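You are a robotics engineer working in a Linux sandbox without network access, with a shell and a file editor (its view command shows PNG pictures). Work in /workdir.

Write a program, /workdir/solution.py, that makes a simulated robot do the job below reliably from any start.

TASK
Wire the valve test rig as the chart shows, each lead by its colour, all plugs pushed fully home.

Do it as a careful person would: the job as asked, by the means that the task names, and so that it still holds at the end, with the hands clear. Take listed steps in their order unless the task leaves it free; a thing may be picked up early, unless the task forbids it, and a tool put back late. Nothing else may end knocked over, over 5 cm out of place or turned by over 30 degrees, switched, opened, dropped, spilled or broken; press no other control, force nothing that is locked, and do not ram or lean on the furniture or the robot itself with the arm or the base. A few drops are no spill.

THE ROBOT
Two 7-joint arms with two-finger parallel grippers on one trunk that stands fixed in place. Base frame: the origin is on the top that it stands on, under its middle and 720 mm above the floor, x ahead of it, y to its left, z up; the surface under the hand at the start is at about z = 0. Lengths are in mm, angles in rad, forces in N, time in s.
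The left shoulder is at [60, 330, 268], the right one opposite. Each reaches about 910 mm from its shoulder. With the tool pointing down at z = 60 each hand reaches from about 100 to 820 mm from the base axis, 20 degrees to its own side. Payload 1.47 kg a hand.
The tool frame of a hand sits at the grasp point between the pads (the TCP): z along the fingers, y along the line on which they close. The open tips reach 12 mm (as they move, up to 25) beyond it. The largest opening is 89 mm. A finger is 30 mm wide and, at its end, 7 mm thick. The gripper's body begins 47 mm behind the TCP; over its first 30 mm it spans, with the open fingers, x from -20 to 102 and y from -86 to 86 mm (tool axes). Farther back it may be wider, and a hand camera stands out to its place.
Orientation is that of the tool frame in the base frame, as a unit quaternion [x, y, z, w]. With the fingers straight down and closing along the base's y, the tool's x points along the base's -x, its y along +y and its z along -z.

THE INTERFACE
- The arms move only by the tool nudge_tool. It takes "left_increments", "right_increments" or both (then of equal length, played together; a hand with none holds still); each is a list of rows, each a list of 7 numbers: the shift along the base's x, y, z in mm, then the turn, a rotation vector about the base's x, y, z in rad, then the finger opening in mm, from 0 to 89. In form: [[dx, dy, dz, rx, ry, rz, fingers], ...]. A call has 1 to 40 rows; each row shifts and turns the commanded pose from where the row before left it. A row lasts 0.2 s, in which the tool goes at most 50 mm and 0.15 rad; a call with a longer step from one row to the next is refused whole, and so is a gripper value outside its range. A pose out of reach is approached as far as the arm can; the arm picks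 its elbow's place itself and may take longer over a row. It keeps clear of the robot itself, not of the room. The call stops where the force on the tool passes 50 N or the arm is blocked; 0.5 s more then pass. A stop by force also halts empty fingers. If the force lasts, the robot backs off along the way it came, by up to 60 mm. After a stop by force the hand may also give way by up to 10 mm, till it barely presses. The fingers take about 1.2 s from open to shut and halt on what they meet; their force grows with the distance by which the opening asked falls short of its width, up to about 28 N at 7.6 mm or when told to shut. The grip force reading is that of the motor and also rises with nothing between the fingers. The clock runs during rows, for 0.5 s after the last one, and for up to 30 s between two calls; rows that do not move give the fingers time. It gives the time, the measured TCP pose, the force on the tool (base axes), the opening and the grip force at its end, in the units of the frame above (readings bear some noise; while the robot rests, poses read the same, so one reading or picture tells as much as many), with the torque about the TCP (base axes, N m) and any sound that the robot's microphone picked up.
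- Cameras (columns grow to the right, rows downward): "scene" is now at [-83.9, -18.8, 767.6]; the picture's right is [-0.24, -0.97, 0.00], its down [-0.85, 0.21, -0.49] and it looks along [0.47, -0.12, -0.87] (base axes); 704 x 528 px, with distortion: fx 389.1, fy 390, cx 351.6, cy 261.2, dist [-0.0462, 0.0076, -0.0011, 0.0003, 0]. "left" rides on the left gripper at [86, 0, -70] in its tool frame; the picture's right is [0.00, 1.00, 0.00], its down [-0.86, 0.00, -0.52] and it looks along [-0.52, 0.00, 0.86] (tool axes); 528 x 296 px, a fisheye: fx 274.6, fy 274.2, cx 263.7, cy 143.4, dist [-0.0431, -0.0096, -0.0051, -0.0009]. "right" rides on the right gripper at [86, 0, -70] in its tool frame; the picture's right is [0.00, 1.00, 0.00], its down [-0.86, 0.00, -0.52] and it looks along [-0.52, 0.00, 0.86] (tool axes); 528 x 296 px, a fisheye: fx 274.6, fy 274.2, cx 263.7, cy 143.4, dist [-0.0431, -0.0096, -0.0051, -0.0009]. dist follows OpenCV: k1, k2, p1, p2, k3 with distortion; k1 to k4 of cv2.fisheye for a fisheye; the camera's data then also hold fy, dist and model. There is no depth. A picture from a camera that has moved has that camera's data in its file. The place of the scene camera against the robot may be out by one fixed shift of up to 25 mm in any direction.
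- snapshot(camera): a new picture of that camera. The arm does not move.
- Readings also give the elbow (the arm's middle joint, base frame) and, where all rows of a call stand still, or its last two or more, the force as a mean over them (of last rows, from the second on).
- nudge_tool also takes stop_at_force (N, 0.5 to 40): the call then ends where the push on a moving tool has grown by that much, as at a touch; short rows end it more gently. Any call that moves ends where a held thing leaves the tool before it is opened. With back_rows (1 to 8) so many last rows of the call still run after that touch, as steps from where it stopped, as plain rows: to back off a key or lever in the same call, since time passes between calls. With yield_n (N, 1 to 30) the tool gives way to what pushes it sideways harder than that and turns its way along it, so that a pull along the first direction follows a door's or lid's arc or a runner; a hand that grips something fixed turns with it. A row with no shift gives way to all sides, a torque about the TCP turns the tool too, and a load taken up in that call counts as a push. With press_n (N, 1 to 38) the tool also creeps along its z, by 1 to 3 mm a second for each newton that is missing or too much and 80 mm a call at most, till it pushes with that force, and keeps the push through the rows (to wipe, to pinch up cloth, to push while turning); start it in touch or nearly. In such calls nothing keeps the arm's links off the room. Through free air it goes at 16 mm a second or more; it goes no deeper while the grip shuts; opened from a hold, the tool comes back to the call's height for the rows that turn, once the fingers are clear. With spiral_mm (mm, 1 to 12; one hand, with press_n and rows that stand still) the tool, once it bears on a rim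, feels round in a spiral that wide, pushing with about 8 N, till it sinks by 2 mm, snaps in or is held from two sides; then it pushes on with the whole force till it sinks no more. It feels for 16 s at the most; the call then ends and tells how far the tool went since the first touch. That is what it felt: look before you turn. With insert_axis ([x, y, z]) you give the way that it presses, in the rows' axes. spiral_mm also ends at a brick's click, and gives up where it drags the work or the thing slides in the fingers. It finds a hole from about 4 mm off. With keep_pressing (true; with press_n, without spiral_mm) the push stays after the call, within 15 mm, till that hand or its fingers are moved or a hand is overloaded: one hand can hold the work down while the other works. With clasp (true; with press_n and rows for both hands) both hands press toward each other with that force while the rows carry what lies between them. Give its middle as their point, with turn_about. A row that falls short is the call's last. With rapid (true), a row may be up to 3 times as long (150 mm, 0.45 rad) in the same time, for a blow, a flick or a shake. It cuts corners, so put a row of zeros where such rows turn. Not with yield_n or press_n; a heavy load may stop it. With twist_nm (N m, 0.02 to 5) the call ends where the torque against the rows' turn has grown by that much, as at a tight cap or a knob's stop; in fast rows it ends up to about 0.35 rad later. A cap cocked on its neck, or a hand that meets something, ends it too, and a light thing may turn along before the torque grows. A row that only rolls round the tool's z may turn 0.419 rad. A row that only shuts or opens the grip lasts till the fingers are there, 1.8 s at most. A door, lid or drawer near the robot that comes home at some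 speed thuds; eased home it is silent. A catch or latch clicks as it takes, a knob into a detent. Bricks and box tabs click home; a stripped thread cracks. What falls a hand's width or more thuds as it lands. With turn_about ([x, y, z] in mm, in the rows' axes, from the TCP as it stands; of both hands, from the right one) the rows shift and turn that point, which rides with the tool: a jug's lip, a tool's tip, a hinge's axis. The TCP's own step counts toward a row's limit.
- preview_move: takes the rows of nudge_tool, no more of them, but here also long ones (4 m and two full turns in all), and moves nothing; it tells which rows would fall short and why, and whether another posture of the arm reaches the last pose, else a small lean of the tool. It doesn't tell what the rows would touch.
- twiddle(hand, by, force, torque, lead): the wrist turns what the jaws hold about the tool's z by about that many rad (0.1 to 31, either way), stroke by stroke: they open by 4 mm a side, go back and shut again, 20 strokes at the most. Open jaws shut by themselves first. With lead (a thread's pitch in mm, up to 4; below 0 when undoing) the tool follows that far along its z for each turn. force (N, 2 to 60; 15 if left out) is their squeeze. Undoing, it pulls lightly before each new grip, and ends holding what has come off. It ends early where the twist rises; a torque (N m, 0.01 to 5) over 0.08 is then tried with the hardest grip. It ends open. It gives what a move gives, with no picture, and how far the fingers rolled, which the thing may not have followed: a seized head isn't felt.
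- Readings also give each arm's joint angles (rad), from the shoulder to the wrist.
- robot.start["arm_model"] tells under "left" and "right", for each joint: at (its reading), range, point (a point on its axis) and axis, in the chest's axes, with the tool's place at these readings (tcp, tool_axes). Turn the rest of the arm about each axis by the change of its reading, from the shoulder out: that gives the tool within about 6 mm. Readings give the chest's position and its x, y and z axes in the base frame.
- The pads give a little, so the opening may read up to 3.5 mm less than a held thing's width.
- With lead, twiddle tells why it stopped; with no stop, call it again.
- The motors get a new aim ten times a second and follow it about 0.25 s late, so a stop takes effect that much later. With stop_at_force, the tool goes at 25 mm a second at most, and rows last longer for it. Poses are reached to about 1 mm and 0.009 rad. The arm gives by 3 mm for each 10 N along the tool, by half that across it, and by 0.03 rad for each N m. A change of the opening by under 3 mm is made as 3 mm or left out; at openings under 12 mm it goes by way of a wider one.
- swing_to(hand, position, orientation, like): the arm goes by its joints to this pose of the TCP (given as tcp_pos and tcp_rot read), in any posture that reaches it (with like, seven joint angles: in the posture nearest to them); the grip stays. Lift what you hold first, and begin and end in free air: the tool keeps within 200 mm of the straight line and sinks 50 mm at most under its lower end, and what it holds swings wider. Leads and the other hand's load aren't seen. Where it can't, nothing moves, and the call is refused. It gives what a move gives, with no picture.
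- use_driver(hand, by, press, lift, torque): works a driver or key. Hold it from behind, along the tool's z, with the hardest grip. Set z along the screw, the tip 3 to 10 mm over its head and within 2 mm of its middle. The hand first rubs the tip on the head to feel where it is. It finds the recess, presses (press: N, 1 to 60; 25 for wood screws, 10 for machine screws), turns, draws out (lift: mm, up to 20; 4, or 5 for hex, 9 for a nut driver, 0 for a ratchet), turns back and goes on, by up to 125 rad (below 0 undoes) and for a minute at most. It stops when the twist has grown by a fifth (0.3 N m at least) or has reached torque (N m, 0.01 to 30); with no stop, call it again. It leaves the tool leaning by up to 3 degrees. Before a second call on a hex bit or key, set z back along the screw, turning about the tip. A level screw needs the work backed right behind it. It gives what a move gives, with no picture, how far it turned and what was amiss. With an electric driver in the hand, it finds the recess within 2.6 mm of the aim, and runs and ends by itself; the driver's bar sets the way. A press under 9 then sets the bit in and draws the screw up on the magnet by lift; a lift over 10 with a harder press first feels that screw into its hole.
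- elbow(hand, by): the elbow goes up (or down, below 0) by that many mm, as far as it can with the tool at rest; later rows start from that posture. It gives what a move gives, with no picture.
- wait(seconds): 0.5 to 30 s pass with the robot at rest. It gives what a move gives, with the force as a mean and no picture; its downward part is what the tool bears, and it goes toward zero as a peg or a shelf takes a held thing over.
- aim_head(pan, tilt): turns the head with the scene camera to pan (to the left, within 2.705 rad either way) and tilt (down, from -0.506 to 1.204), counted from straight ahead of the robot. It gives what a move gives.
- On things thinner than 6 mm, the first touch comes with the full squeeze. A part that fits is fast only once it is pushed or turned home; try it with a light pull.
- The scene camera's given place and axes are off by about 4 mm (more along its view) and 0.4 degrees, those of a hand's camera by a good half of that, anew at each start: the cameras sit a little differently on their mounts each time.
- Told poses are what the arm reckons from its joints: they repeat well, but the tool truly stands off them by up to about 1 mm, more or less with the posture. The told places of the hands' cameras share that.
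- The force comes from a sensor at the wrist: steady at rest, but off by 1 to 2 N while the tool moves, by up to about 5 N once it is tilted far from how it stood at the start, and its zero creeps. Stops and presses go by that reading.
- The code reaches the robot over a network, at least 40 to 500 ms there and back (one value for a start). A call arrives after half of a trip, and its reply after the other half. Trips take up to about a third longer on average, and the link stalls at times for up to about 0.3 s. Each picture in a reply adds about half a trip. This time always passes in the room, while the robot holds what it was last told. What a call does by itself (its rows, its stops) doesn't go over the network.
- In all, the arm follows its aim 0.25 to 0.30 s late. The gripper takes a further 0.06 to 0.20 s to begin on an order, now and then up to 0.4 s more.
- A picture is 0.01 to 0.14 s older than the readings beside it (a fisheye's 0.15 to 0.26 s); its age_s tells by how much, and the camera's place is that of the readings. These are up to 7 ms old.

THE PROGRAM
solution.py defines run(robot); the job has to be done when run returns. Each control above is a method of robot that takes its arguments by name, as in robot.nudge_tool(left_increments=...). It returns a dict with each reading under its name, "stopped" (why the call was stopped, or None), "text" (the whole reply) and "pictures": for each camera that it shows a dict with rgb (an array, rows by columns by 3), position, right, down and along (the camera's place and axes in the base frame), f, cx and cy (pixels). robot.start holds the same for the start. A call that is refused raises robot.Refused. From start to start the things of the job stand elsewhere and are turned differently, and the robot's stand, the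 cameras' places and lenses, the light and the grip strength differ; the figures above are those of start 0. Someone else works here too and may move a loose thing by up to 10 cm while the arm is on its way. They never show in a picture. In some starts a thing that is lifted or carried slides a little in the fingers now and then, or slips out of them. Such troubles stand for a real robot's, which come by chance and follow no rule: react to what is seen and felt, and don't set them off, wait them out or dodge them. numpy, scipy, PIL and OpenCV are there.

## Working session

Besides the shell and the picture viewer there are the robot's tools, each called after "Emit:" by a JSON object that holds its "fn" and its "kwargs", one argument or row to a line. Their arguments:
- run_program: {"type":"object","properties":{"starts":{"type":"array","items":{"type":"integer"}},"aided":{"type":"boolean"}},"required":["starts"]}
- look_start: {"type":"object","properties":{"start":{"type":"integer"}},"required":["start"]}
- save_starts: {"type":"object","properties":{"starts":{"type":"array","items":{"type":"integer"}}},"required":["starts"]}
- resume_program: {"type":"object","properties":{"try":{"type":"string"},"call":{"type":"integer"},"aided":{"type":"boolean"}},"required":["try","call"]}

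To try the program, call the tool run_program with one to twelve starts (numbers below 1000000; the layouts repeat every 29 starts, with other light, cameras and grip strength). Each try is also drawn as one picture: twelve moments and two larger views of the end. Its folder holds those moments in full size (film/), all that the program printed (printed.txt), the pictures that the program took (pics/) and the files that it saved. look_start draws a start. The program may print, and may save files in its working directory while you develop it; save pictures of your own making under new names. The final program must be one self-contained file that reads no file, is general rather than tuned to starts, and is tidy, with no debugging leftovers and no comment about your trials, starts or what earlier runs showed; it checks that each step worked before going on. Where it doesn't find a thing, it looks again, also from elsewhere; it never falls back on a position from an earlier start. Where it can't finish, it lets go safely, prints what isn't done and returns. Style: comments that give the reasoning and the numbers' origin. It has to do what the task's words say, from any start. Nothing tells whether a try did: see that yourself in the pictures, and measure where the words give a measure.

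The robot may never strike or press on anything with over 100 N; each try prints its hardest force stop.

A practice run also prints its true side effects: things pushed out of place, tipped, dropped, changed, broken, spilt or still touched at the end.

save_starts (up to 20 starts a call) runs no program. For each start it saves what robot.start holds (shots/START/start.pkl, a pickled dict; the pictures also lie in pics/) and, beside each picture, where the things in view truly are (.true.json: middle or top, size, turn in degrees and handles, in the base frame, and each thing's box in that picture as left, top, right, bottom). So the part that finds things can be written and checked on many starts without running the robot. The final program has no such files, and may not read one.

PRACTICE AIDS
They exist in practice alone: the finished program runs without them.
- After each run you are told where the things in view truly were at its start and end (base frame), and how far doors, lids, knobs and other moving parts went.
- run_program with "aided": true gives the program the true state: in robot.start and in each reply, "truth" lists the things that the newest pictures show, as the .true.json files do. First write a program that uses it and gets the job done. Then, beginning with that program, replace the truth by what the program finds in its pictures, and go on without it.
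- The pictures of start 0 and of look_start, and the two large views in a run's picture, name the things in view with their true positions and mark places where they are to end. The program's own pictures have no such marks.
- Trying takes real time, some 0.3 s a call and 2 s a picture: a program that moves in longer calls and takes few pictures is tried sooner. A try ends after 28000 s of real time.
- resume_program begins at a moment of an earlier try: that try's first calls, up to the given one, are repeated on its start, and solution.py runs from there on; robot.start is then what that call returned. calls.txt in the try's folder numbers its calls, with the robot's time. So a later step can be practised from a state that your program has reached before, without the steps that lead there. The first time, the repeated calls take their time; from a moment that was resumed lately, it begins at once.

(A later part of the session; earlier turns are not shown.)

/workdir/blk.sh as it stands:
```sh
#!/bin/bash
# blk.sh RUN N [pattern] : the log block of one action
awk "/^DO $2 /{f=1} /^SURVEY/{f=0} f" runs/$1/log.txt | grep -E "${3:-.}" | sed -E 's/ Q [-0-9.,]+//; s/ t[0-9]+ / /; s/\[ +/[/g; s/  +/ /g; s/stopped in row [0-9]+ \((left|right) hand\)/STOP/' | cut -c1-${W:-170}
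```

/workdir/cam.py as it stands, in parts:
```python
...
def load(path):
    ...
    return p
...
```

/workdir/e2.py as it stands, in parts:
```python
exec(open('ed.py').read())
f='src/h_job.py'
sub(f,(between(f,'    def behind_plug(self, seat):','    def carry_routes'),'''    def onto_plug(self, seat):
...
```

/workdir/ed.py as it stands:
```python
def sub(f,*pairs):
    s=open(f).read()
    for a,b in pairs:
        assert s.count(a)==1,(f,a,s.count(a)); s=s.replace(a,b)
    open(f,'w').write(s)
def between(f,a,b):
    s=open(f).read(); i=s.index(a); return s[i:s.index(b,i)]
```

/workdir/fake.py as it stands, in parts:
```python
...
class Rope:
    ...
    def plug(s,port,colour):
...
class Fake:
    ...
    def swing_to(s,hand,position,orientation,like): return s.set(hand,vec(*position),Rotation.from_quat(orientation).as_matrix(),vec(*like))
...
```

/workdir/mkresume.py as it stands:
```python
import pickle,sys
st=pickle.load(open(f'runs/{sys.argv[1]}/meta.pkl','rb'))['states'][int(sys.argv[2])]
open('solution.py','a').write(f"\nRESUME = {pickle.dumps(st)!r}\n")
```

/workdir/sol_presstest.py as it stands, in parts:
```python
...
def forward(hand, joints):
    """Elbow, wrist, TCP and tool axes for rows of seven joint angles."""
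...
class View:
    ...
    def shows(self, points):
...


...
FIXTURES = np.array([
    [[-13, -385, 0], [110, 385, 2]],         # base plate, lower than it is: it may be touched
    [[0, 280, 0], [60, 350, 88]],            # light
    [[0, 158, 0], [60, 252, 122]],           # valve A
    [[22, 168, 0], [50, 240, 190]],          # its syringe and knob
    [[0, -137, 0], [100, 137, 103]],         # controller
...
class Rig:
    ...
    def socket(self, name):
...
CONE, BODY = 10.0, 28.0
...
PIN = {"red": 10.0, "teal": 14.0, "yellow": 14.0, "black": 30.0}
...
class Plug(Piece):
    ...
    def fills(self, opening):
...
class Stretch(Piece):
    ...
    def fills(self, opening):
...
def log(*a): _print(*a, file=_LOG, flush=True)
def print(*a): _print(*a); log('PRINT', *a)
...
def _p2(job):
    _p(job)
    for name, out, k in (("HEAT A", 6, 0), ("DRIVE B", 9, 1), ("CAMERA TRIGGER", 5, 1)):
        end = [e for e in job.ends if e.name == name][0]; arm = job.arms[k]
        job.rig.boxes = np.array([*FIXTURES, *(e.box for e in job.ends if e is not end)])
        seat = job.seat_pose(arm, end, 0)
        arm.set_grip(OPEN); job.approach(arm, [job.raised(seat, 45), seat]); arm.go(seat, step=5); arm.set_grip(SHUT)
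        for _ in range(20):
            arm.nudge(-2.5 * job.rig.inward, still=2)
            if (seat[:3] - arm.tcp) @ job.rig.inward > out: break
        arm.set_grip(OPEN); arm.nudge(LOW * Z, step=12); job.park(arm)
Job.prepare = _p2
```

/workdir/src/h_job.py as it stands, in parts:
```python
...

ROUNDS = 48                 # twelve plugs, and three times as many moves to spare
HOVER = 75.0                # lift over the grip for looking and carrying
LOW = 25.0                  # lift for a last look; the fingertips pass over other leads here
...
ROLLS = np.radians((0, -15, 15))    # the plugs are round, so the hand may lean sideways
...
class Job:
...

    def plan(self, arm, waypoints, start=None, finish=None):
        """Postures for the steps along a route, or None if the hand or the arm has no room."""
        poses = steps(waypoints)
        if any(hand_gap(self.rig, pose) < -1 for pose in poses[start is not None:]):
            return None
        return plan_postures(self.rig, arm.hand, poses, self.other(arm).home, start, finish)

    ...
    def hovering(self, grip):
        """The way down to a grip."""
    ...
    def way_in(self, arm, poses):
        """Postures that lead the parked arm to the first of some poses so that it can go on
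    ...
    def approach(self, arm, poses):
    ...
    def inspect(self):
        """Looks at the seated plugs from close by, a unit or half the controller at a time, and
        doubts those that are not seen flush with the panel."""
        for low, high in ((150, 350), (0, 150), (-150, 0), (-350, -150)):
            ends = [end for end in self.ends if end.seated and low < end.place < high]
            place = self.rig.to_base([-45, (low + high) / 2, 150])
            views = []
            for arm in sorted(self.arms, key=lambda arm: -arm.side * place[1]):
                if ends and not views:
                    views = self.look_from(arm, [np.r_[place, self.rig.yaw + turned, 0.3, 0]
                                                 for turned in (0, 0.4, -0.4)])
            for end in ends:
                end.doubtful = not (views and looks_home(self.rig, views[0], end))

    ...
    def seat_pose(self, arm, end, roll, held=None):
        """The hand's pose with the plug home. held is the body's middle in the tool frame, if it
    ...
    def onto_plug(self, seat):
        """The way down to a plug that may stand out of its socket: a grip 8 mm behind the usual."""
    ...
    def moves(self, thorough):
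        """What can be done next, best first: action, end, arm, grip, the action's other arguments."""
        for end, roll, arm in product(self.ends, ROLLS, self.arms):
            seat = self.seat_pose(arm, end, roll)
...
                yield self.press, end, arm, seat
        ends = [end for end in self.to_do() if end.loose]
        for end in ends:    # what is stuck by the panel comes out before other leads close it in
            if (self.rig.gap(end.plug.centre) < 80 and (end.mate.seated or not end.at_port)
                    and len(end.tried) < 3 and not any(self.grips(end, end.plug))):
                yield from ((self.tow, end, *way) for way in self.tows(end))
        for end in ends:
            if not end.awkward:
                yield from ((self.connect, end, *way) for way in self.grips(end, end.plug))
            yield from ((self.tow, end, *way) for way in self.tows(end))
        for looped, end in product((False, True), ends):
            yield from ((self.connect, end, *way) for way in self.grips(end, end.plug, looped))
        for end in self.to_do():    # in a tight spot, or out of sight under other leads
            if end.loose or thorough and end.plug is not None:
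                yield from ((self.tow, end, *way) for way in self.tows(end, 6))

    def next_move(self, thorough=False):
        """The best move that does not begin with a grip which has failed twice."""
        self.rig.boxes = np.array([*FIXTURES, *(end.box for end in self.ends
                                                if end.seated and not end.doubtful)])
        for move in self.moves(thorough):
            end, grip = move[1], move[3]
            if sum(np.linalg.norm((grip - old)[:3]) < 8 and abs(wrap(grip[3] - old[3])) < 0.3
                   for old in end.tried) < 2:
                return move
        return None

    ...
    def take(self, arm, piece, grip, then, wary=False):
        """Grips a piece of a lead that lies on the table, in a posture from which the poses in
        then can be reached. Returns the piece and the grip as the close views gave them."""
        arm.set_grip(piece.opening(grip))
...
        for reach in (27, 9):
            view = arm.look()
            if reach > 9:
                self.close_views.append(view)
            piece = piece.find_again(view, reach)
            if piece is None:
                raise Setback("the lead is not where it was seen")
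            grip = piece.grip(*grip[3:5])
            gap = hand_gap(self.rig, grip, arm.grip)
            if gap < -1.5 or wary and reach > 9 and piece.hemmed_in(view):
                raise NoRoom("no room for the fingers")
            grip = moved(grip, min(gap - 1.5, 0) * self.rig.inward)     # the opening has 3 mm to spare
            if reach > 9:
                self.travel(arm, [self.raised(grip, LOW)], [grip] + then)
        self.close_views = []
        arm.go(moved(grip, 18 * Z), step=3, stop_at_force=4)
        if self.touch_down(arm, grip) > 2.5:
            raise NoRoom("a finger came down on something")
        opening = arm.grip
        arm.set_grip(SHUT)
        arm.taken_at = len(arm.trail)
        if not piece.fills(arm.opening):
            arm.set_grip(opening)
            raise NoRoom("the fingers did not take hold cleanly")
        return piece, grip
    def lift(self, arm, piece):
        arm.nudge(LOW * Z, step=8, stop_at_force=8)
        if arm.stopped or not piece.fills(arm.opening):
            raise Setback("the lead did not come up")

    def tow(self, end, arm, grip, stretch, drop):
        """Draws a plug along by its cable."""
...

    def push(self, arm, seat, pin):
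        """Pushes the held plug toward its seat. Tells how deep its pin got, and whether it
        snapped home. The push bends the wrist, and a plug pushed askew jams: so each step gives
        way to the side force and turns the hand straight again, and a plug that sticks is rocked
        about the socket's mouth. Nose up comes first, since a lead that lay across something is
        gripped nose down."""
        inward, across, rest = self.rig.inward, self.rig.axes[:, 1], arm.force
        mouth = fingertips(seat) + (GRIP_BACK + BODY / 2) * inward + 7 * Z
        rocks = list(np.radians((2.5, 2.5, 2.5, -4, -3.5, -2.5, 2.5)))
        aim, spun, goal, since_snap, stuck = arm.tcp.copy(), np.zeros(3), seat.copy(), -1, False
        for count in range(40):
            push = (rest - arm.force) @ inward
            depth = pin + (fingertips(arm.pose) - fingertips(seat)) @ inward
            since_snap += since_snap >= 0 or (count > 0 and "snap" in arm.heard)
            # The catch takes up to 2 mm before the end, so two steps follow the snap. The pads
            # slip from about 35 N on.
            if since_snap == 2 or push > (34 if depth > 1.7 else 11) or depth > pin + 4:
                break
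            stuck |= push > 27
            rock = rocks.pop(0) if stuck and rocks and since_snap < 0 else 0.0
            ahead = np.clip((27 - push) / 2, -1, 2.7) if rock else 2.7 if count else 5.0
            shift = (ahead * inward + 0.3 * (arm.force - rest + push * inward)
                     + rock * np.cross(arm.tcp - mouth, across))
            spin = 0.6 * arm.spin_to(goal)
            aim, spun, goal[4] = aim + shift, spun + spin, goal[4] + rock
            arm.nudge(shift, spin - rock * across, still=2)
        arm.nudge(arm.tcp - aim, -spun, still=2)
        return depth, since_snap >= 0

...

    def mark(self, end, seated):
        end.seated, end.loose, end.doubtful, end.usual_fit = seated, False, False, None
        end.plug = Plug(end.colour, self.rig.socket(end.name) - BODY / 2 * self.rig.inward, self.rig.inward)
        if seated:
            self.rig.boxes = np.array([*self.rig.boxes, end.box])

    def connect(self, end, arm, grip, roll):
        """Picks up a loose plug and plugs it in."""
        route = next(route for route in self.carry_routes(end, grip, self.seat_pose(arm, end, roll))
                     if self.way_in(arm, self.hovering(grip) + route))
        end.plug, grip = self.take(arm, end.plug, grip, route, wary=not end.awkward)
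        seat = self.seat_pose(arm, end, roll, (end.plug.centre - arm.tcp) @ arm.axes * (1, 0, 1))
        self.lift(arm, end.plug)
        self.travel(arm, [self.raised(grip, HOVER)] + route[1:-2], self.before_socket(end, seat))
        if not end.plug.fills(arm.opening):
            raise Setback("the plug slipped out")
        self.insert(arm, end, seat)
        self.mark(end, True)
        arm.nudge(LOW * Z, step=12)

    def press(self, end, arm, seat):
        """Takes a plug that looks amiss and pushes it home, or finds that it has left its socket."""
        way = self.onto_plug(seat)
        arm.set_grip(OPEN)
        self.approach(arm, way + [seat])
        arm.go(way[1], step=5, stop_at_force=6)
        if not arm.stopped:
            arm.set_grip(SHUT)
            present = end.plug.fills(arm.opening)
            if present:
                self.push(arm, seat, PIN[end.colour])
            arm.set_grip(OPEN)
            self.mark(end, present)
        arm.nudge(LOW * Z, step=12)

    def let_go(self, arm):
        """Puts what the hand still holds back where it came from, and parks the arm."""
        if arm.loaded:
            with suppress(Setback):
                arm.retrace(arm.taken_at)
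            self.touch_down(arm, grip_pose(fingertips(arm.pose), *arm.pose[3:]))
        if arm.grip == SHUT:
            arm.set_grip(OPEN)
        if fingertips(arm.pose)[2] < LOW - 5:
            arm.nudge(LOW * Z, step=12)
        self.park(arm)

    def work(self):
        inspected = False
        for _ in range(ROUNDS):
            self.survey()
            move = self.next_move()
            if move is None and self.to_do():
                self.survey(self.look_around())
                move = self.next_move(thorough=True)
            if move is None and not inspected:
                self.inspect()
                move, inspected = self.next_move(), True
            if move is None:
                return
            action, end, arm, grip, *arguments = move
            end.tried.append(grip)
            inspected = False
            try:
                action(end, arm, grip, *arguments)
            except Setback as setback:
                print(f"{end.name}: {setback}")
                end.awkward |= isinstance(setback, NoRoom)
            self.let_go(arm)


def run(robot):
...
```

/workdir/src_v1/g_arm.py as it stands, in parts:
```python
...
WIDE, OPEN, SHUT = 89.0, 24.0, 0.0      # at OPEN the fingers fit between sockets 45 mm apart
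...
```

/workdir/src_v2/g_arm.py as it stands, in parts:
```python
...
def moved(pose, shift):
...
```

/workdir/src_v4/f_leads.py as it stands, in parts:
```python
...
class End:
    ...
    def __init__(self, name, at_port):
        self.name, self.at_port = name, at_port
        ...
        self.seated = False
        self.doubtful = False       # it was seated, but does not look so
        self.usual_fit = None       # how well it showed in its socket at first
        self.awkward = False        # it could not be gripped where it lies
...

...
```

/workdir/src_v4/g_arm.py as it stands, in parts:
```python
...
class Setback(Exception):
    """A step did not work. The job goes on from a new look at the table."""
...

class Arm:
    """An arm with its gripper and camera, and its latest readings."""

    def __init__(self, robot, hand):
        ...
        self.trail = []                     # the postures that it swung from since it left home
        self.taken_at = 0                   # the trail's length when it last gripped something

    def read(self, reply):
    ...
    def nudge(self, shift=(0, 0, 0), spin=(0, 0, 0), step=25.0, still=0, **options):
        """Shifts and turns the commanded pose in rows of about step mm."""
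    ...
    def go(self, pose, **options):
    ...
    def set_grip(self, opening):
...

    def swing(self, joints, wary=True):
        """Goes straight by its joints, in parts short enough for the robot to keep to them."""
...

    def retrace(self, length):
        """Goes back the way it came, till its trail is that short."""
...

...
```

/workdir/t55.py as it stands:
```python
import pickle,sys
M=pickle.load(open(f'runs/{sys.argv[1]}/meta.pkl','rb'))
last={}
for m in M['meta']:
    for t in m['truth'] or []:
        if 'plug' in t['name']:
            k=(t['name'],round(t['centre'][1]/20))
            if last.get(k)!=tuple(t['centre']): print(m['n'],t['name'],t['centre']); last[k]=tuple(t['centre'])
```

```bash
cd /workdir && cat > t57.py <<'EOF'
import re,glob,sys,pickle,numpy as np
allv=[]
for d in sorted(sum([glob.glob('/workdir/runs/'+p) for p in sys.argv[1:]],[])):
    out=[];F0=None;cur=[]
    for l in open(d+'/log.txt'):
        m=re.match(r'(\d+) t\d+ (\S+) ([lr]) (\w+).* F \[([^\]]*)\]',l)
        if not m: continue
        F=np.array(m[5].split(),float)
        if m[2].startswith('lift'): F0=F; cur=[]; n0=m[1]+m[2][5]
        elif m[2] in('travel<tow','travel<connect'): cur.append(np.linalg.norm(F-F0))
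        elif cur:
            allv.append(max(cur))
            if max(cur)>2.5: out.append(n0+':'+','.join('%.0f'%c for c in cur))
            cur=[]
    print(d.split('/')[-1],*out)
    M=pickle.load(open(d+'/meta.pkl','rb')); seat={}
    for m in M['meta']:
        for t in m['truth'] or []:
            if 'plug' in t['name'] and 'survey' in m['who'] and t['centre'][2]>30:
                k=(t['name'],round((t['centre'][1]-M['info']['rig'][1])/22.5))
                if k in seat and seat[k]!=t['centre'][0]: print('   moved',m['n'],k,seat[k],t['centre'])
                seat[k]=t['centre'][0]
print(len(allv),np.percentile(allv,[50,75,90,95,99]))
EOF
python t57.py '025_*' '026_*' '028_*'
```

```text
025_start11
025_start13
025_start16
   moved 991 ('red plug', 5) 359.0 [358.0, -26.0, 40.0]
025_start18
025_start19
025_start22
025_start4
025_start9
   moved 1266 ('red plug', -8) 359.0 [358.0, -70.0, 39.0]
026_start16
026_start19
026_start22 492t:1,1,1,3 587t:1,0,0,7
026_start9
028_start22 90t:0,7 177t:5,25 231t:1,12 262c:5,4,4,5,13 503t:1,9
   moved 190 ('black plug', 10) 419.0 [416.0, 190.0, 40.0]
   moved 628 ('black plug', -3) 405.0 [417.0, -106.0, 40.0]
189 [ 0.72801099  0.98488578  1.42687855  1.70904451 11.77214882]
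```

```bash
cd /workdir && cat > e3.py <<'EOF'
exec(open('ed.py').read())
f='src/h_job.py'
sub(f,(between(f,'    def press(self, end, arm, seat):','    def let_go'),'''    def press(self, end, arm, seat):
        """Takes a plug that may have come loose and pushes it home, or finds that it has left its
        socket. While the plug keeps going in, the fingers take hold anew."""
        way, pin = self.onto_plug(seat), PIN[end.colour]
        arm.set_grip(OPEN)
        self.approach(arm, way + [seat])
        for _ in range(4):
            arm.go(way[1], step=5, stop_at_force=6)
            if arm.stopped:
                break
            arm.set_grip(SHUT)
            self.mark(end, end.plug.fills(arm.opening))
            depth = self.push(arm, seat, pin)[0] if end.seated else 0
            arm.set_grip(OPEN)
            if depth < pin:
                break
        arm.nudge(LOW * Z, step=12)

'''),
(between(f,'    def mark(self, end, seated):','    def connect'),'''    def mark(self, end, seated):
        end.seated, end.usual_fit = seated, None
        end.loose = end.doubtful = end.tugged = False
        end.plug = Plug(end.colour, self.rig.socket(end.name) - BODY / 2 * self.rig.inward, self.rig.inward)
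        self.box_plugs()

'''),
('''        for end, roll, arm in product(self.ends, ROLLS, self.arms):
            seat = self.seat_pose(arm, end, roll)
            if end.doubtful and self.way_in(arm, self.onto_plug(seat) + [seat]):
                yield self.press, end, arm, seat
''','''        for end, roll in product((end for end in self.ends if end.doubtful), ROLLS):
            self.box_plugs(but=end)
            for arm in sorted(self.arms, key=lambda arm: -arm.side * self.rig.socket(end.name)[1]):
                seat = self.seat_pose(arm, end, roll)
                if self.way_in(arm, self.onto_plug(seat) + [seat]):
                    yield self.press, end, arm, seat
        self.box_plugs()
'''),
('''        self.rig.boxes = np.array([*FIXTURES, *(end.box for end in self.ends
                                                if end.seated and not end.doubtful)])
''',''),
('''    def plan(self, arm, waypoints''','''    def box_plugs(self, but=None):
        """Counts the seated plugs among the things to keep clear of."""
        self.rig.boxes = np.array([*FIXTURES, *(end.box for end in self.ends if end.seated and end is not but)])

    def plan(self, arm, waypoints'''),
('''        doubts those that are not seen flush with the panel."""''','''        doubts those that are not seen flush with the panel. A tug may draw one out by less than
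        a picture shows."""'''),
('end.doubtful = not (views and','end.doubtful = end.tugged or not (views and'),
('''                end.awkward |= isinstance(setback, NoRoom)
''','''                end.awkward |= isinstance(setback, NoRoom)
                for other in self.ends:
                    other.tugged |= other.seated and isinstance(setback, Snag)
'''),
('''        arm.go(moved(grip, 18 * Z), step=3, stop_at_force=4)
''','''        arm.free_force = arm.force
        arm.go(moved(grip, 18 * Z), step=3, stop_at_force=4)
'''),
('''        arm.nudge(LOW * Z, step=8, stop_at_force=8)
        if arm.stopped or not piece.fills(arm.opening):
            raise Setback("the lead did not come up")
''','''        arm.nudge(LOW * Z, step=8, stop_at_force=8)
        arm.check_slack()
        if arm.stopped or not piece.fills(arm.opening):
            raise Setback("the lead did not come up")
'''),
('ROUNDS = 48                 # twelve plugs, and three times as many moves to spare','ROUNDS = 72                 # twelve plugs, and five times as many moves to spare'),
)
sub('src/f_leads.py',('''        self.usual_fit = None ''','''        self.tugged = False         # a lead has snagged since it was seated
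        self.usual_fit = None '''))
f='src/g_arm.py'
sub(f,('''class Arm:''','''class Snag(Setback):
    """The lead in the hand pulls on something."""


class Arm:'''),
('''        self.taken_at = 0 ''','''        self.free_force = self.force        # the reading just before it last gripped something
        self.taken_at = 0 '''),
(between(f,'    def swing(self','    def retrace'),'''    def check_slack(self):
        """A lead that trails freely pulls with less than 2 N, and a plug may come out at 5 N."""
        if self.loaded and np.linalg.norm(self.force - self.free_force) > 3.5:
            raise Snag("the lead snagged")

    def swing(self, joints, wary=True):
        """Goes straight by its joints, in parts short enough for the robot to keep to them. With
        a lead it goes 25 mm at a time, since a taut one pulls harder by 1 N a millimetre."""
        parts = abs((joints - self.joints) * (1, 1, 1, 1, 1, 1, 0.6)).max() / 0.8
        if wary and self.loaded:
            parts = max(parts, np.linalg.norm(forward(self.hand, joints)[2] - self.tcp) / 25)
        for part in np.linspace(self.joints, joints, int(parts) + 2)[1:]:
            tcp, axes = (rows[0] for rows in forward(self.hand, part)[2:])
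            self.trail.append(self.joints)
            try:
                self.read(self.robot.swing_to(
                    hand=self.hand, position=tcp.tolist(), like=part.tolist(),
                    orientation=Rotation.from_matrix(axes).as_quat().tolist()))
            except self.robot.Refused:      # a straight move may pass nearer to the robot itself
                self.nudge(tcp - self.tcp, Rotation.from_matrix(axes @ self.axes.T).as_rotvec())
            if wary:
                self.check_slack()
            if self.stopped or np.linalg.norm(self.tcp - tcp) > 15 or abs(self.joints - part).max() > 0.7:
                raise Setback(f"the {self.hand} arm was held up")

'''))
EOF
python e3.py && ./mk.sh && cat > t58.py <<'EOF'
import re,glob,sys,numpy as np
allv=[]
for d in sorted(sum([glob.glob('/workdir/runs/'+p) for p in sys.argv[1:]],[])):
    F0=None;cur=[];prev=None
    for l in open(d+'/log.txt'):
        m=re.match(r'(\d+) t\d+ (\S+) ([lr]) (\w+)( stop)?.* F \[([^\]]*)\]',l)
        if not m: continue
        F=np.array(m[6].split(),float)
        if m[2].startswith('take') and m[5]: F0=prev
        if m[2].startswith('lift') or m[2] in('travel<tow','travel<connect'): cur.append(np.linalg.norm(F-F0))
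        elif cur:
            allv.append(max(cur))
            if max(cur)>2.2: print(d[-11:],m[1],np.round(cur,1))
            cur=[]
        prev=F
print(len(allv),np.percentile(allv,[50,75,90,95,99]))
EOF
python t58.py '025_*' '026_*' '028_*'
```

```text
1688 solution.py
026_start19 91 [3.4 3.5 3.7 3.5 3.5]
026_start22 497 [0.7 0.1 0.4 0.1 2.7]
026_start22 592 [0.4 0.3 0.5 0.4 7.1]
028_start22 93 [0.6 0.2 7.1]
028_start22 180 [ 0.8  4.4 25.1]
028_start22 234 [ 0.5  1.5 12. ]
028_start22 268 [ 0.7  5.2  4.4  4.4  4.9 13. ]
028_start22 506 [0.8 1.3 8.4]
189 [ 0.73484692  1.          1.32730189  1.69777802 12.09975727]
```

```bash
cd /workdir && python - <<'EOF'
exec(open('ed.py').read())
sub('src/h_job.py',('''        arm.free_force = arm.force
''',''),('''        self.approach(arm, self.hovering(grip) + then)
''','''        self.approach(arm, self.hovering(grip) + then)
        arm.free_force = arm.force
'''))
sub('src/g_arm.py',('# the reading just before it last gripped something','# the reading in the air over its latest grip'))
EOF
./mk.sh && python mkresume.py 026_start22 938 && sed -n '/^def _p2/,$p' sol_presstest.py | sed 's/(("HEAT A", 6, 0), /(("VALVE A DRIVE", 1, 0), /; s/^Job.prepare = _p2/    for e in job.ends: e.tugged = True\nJob.prepare = _p2/' >> solution.py && tail -14 solution.py | cut -c1-100
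```

```text
1688 solution.py
RESUME = b'\x80\x04\x95 \x12\x00\x00\x00\x00\x00\x00}\x94(\x8c\x03rig\x94\x8c\x16numpy._core.multiar
def _p2(job):
    _p(job)
    for name, out, k in (("VALVE A DRIVE", 1, 0), ("DRIVE B", 9, 1), ("CAMERA TRIGGER", 5, 1)):
        end = [e for e in job.ends if e.name == name][0]; arm = job.arms[k]
        job.rig.boxes = np.array([*FIXTURES, *(e.box for e in job.ends if e is not end)])
        seat = job.seat_pose(arm, end, 0)
        arm.set_grip(OPEN); job.approach(arm, [job.raised(seat, 45), seat]); arm.go(seat, step=5); a
        for _ in range(20):
            arm.nudge(-2.5 * job.rig.inward, still=2)
            if (seat[:3] - arm.tcp) @ job.rig.inward > out: break
        arm.set_grip(OPEN); arm.nudge(LOW * Z, step=12); job.park(arm)
    for e in job.ends: e.tugged = True
Job.prepare = _p2
```

Emit:
{"fn": "resume_program", "kwargs": {
  "try": "026_start22",
  "call": 938,
  "aided": true
}}

```text
start 22: the program ran to its end; ended at 2147 s after 664 calls; force stops 0; side effects: none; picture: runs/029_start22/film.png
truly, at the start (base frame, mm): black lead middle [172.0, -187.0, 3.0]; black plug middle [193.0, 2.0, 8.0], turned 0.0 degrees; black plug middle [166.0, -374.0, 8.0], turned 78.0 degrees; black lead middle [167.0, 127.0, 3.0]; black plug middle [150.0, -60.0, 8.0], turned 161.0 degrees; black plug middle [182.0, 316.0, 8.0], turned 167.0 degrees; red lead middle [383.0, 166.0, 3.0]; red plug middle [393.0, -12.0, 7.0], turned 166.0 degrees; red plug middle [370.0, 344.0, 7.0], turned 171.0 degrees; red lead middle [205.0, -270.0, 3.0]; red plug middle [194.0, -92.0, 7.0], turned 63.0 degrees; red plug middle [215.0, -448.0, 7.0], turned 43.0 degrees; teal lead middle [389.0, 283.0, 4.0]; teal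 plug middle [376.0, 105.0, 7.0], turned 90.0 degrees; teal plug middle [374.0, 462.0, 7.0], turned 179.0 degrees; yellow lead middle [340.0, -195.0, 3.0]
truly, at the end (base frame, mm): black lead middle [318.0, -187.0, 33.0]; black plug middle [419.0, -106.0, 40.0], turned 87.0 degrees; black plug middle [419.0, -265.0, 40.0], turned -91.0 degrees; black lead middle [327.0, 91.0, 25.0]; black plug middle [419.0, -15.0, 40.0], turned -130.0 degrees; black plug middle [419.0, 189.0, 40.0], turned -89.0 degrees; red lead middle [349.0, 150.0, 24.0]; red plug middle [408.0, 75.0, 39.0], turned -97.0 degrees; red plug middle [409.0, 145.0, 40.0], turned -90.0 degrees; red lead middle [322.0, -151.0, 27.0]; red plug middle [409.0, -60.0, 40.0], turned -83.0 degrees; red plug middle [409.0, -220.0, 40.0], turned -90.0 degrees; teal lead middle [370.0, 142.0, 38.0]; teal plug middle [411.0, 30.0, 40.0], turned 89.0 degrees; teal plug middle [411.0, 277.0, 40.0], turned -88.0 degrees; yellow lead middle [343.0, -241.0, 23.0]
All twelve plugs are home.
```

```bash
cd /workdir; python t55.py 029_start22 | tr '\n' ';'; echo; grep -E "^(DO|PRINT)|False|REFUSED|HEARD" runs/029_start22/log.txt | sed -E 's/socket \[[^]]*\] aim \[[^]]*\]//; s/  +/ /g' | cut -c1-130; n=$(grep "^DO.* HEAT A" runs/029_start22/log.txt | grep -v VALVE | head -1 | cut -d' ' -f2); W=150 ./blk.sh 029_start22 $n "press<|push<|PRINT" | sed -E 's/gap.*q7 [-0-9.]+//'
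```

```text
54 black plug [409.0, -105.0, 40.0];54 black plug [419.0, -265.0, 40.0];54 black plug [419.0, -15.0, 40.0];54 black plug [417.0, 189.0, 40.0];54 red plug [409.0, 74.0, 40.0];54 red plug [409.0, 145.0, 40.0];54 red plug [409.0, -61.0, 40.0];54 red plug [409.0, -221.0, 40.0];54 teal plug [411.0, 30.0, 40.0];54 teal plug [411.0, 276.0, 40.0];262 black plug [419.0, 190.0, 40.0];318 black plug [419.0, -106.0, 40.0];393 red plug [409.0, -60.0, 40.0];414 black plug [419.0, 189.0, 40.0];414 red plug [408.0, 75.0, 39.0];500 red plug [409.0, -220.0, 40.0];587 teal plug [411.0, 277.0, 40.0];
46 t1320 r nudge [-2.5 0. 0. ] -> [ 387.1 -352.6 59.4] [ -0.1 0.1 -10. ] F [ 0.6 0.6 -0.6] M [-7 6 -2] op 14.0 g 28.5 gap 86 q4 2.
DO 58 press right CAMERA TRIGGER [ -21.9 -314.7 60. -0.1 10. 0. ]
DO 76 tow right CAMERA TRIGGER [ -69.4 -308.7 26.3 129.6 5.7 0. ] [ -93.4 -316.7 26.3 129.6 5.7 0. ]
DO 107 connect right CAMERA TRIGGER [ -71.9 -347.4 27.1 -49.3 10. 0. ]
142 t1450 push<insert r nudge [ 2.7 -0.4 -0.4] -> [ 400.6 -352.2 60.4] [ -0.2 0.1 -10. ] F [-21.8 -0.1 1.7] M [-9 44 0] op 14.0 g 
DO 197 press right DRIVE A [-20.9 22.9 59.5 -0.1 10. 0. ]
DO 232 press left VALVE A DRIVE [-23.8 227.1 59.1 -0.1 10. 0. ]
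DO 266 press right DRIVE B [-20.9 -67.1 59.5 -0.1 10. 0. ]
DO 322 press right VALVE B DRIVE [ -22.8 -227.1 60.2 -0.1 14. 0. ]
DO 397 press left HEAT A [-23.8 112.1 60.1 -0.1 10. 0. ]
DO 418 press left VALVE A HEAT [-25.7 182.1 60.8 -0.1 14. 0. ]
DO 439 press right HEAT B [-20.9 -22.1 60.5 -0.1 10. 0. ]
DO 471 press right VALVE B HEAT [ -20.9 -182.1 60.5 -0.1 10. 0. ]
DO 504 press left LIGHT [-23.8 67.1 60.1 -0.1 10. 0. ]
DO 538 press left LIGHT POWER [-23.8 314.6 60.1 -0.1 10. 0. ]
DO 591 press right TRIGGER [ -20.9 -112.1 60.5 -0.1 10. 0. ]
PRINT All twelve plugs are home.
402 press<work l nudge stop [7.6 0.1 -35.2] -> [391.4 74.7 60.7] [-0.2 -0.2 -10.1] F [-1.8 0. 3.5] M [-2 -6 4] op 23.6 g 0.0  
403 press<work l nudge [0. 0. 0.] -> [390.9 75. 60.7] [0.2 0.1 -10. ] F [-1.2 0.3 3.2] M [1 -4 8] op 14.0 g 27.7  
404 push<press l nudge [5. -0. 0.] -> [391.1 74.8 60.7] [-0.1 0.4 -9.6] F [-11.6 1.8 9. ] M [0 8 10] op 14.0 g 28.3  
405 push<press l nudge [2.7 0.4 1.7] -> [391.3 74.9 60.7] [-0.3 0.1 -9.3] F [-16.3 1.2 7.5] M [0 15 11] op 13.6 g 27.8  
406 push<press l nudge [-7.3 -0.5 -1.7] -> [391.1 74.9 60.6] [-0. -0.2 -9.8] F [-3.6 -0.3 2.5] M [3 3 6] op 13.6 g 27.5  
407 press<work l nudge [0. 0. 0.] -> [391.4 74.8 60.4] [-0.1 0.4 -9.9] F [-0.7 0.1 2.4] M [3 -5 5] op 23.6 g 0.1  
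408 press<work l nudge [0. 0. 25.] -> [391.1 74.4 84.8] [-0.2 0.2 -10. ] F [-1. 0.2 1.3] M [-4 -11 3] op 23.6 g 0.1  
```

```bash
cd /workdir && python - <<'EOF'
exec(open('ed.py').read())
sub('src/h_job.py',('def push(self, arm, seat, pin):','def push(self, arm, seat, pin, entered=False):'),
('''            if since_snap == 2 or push > (34 if depth > 1.7 else 11) or depth > pin + 4:''',
'''            if since_snap == 2 or push > (34 if entered or depth > 1.7 else 11) or depth > pin + 4:'''),
('self.push(arm, seat, pin)[0] if end.seated','self.push(arm, seat, pin, entered=True)[0] if end.seated'))
EOF
./mk.sh && cp -r src src_v5 && python fake.py 0 9 | cut -c1-100
```

```text
1688 solution.py
0 [ 423 -138] OK 15 c437 5s/1s tBL:HA(-59,86,-93|b18 t0.6 s-0.3 d40) tBR:VBH(-253,-273,-112|b18 t0.6
9 [373 112] OK 19 c652 28s/8s tBL:HA(-40,114,-96|b18 t0.6 s-0.7 d54) tR:T(-28,-60,90|b136 t0.6 s0.5 
```

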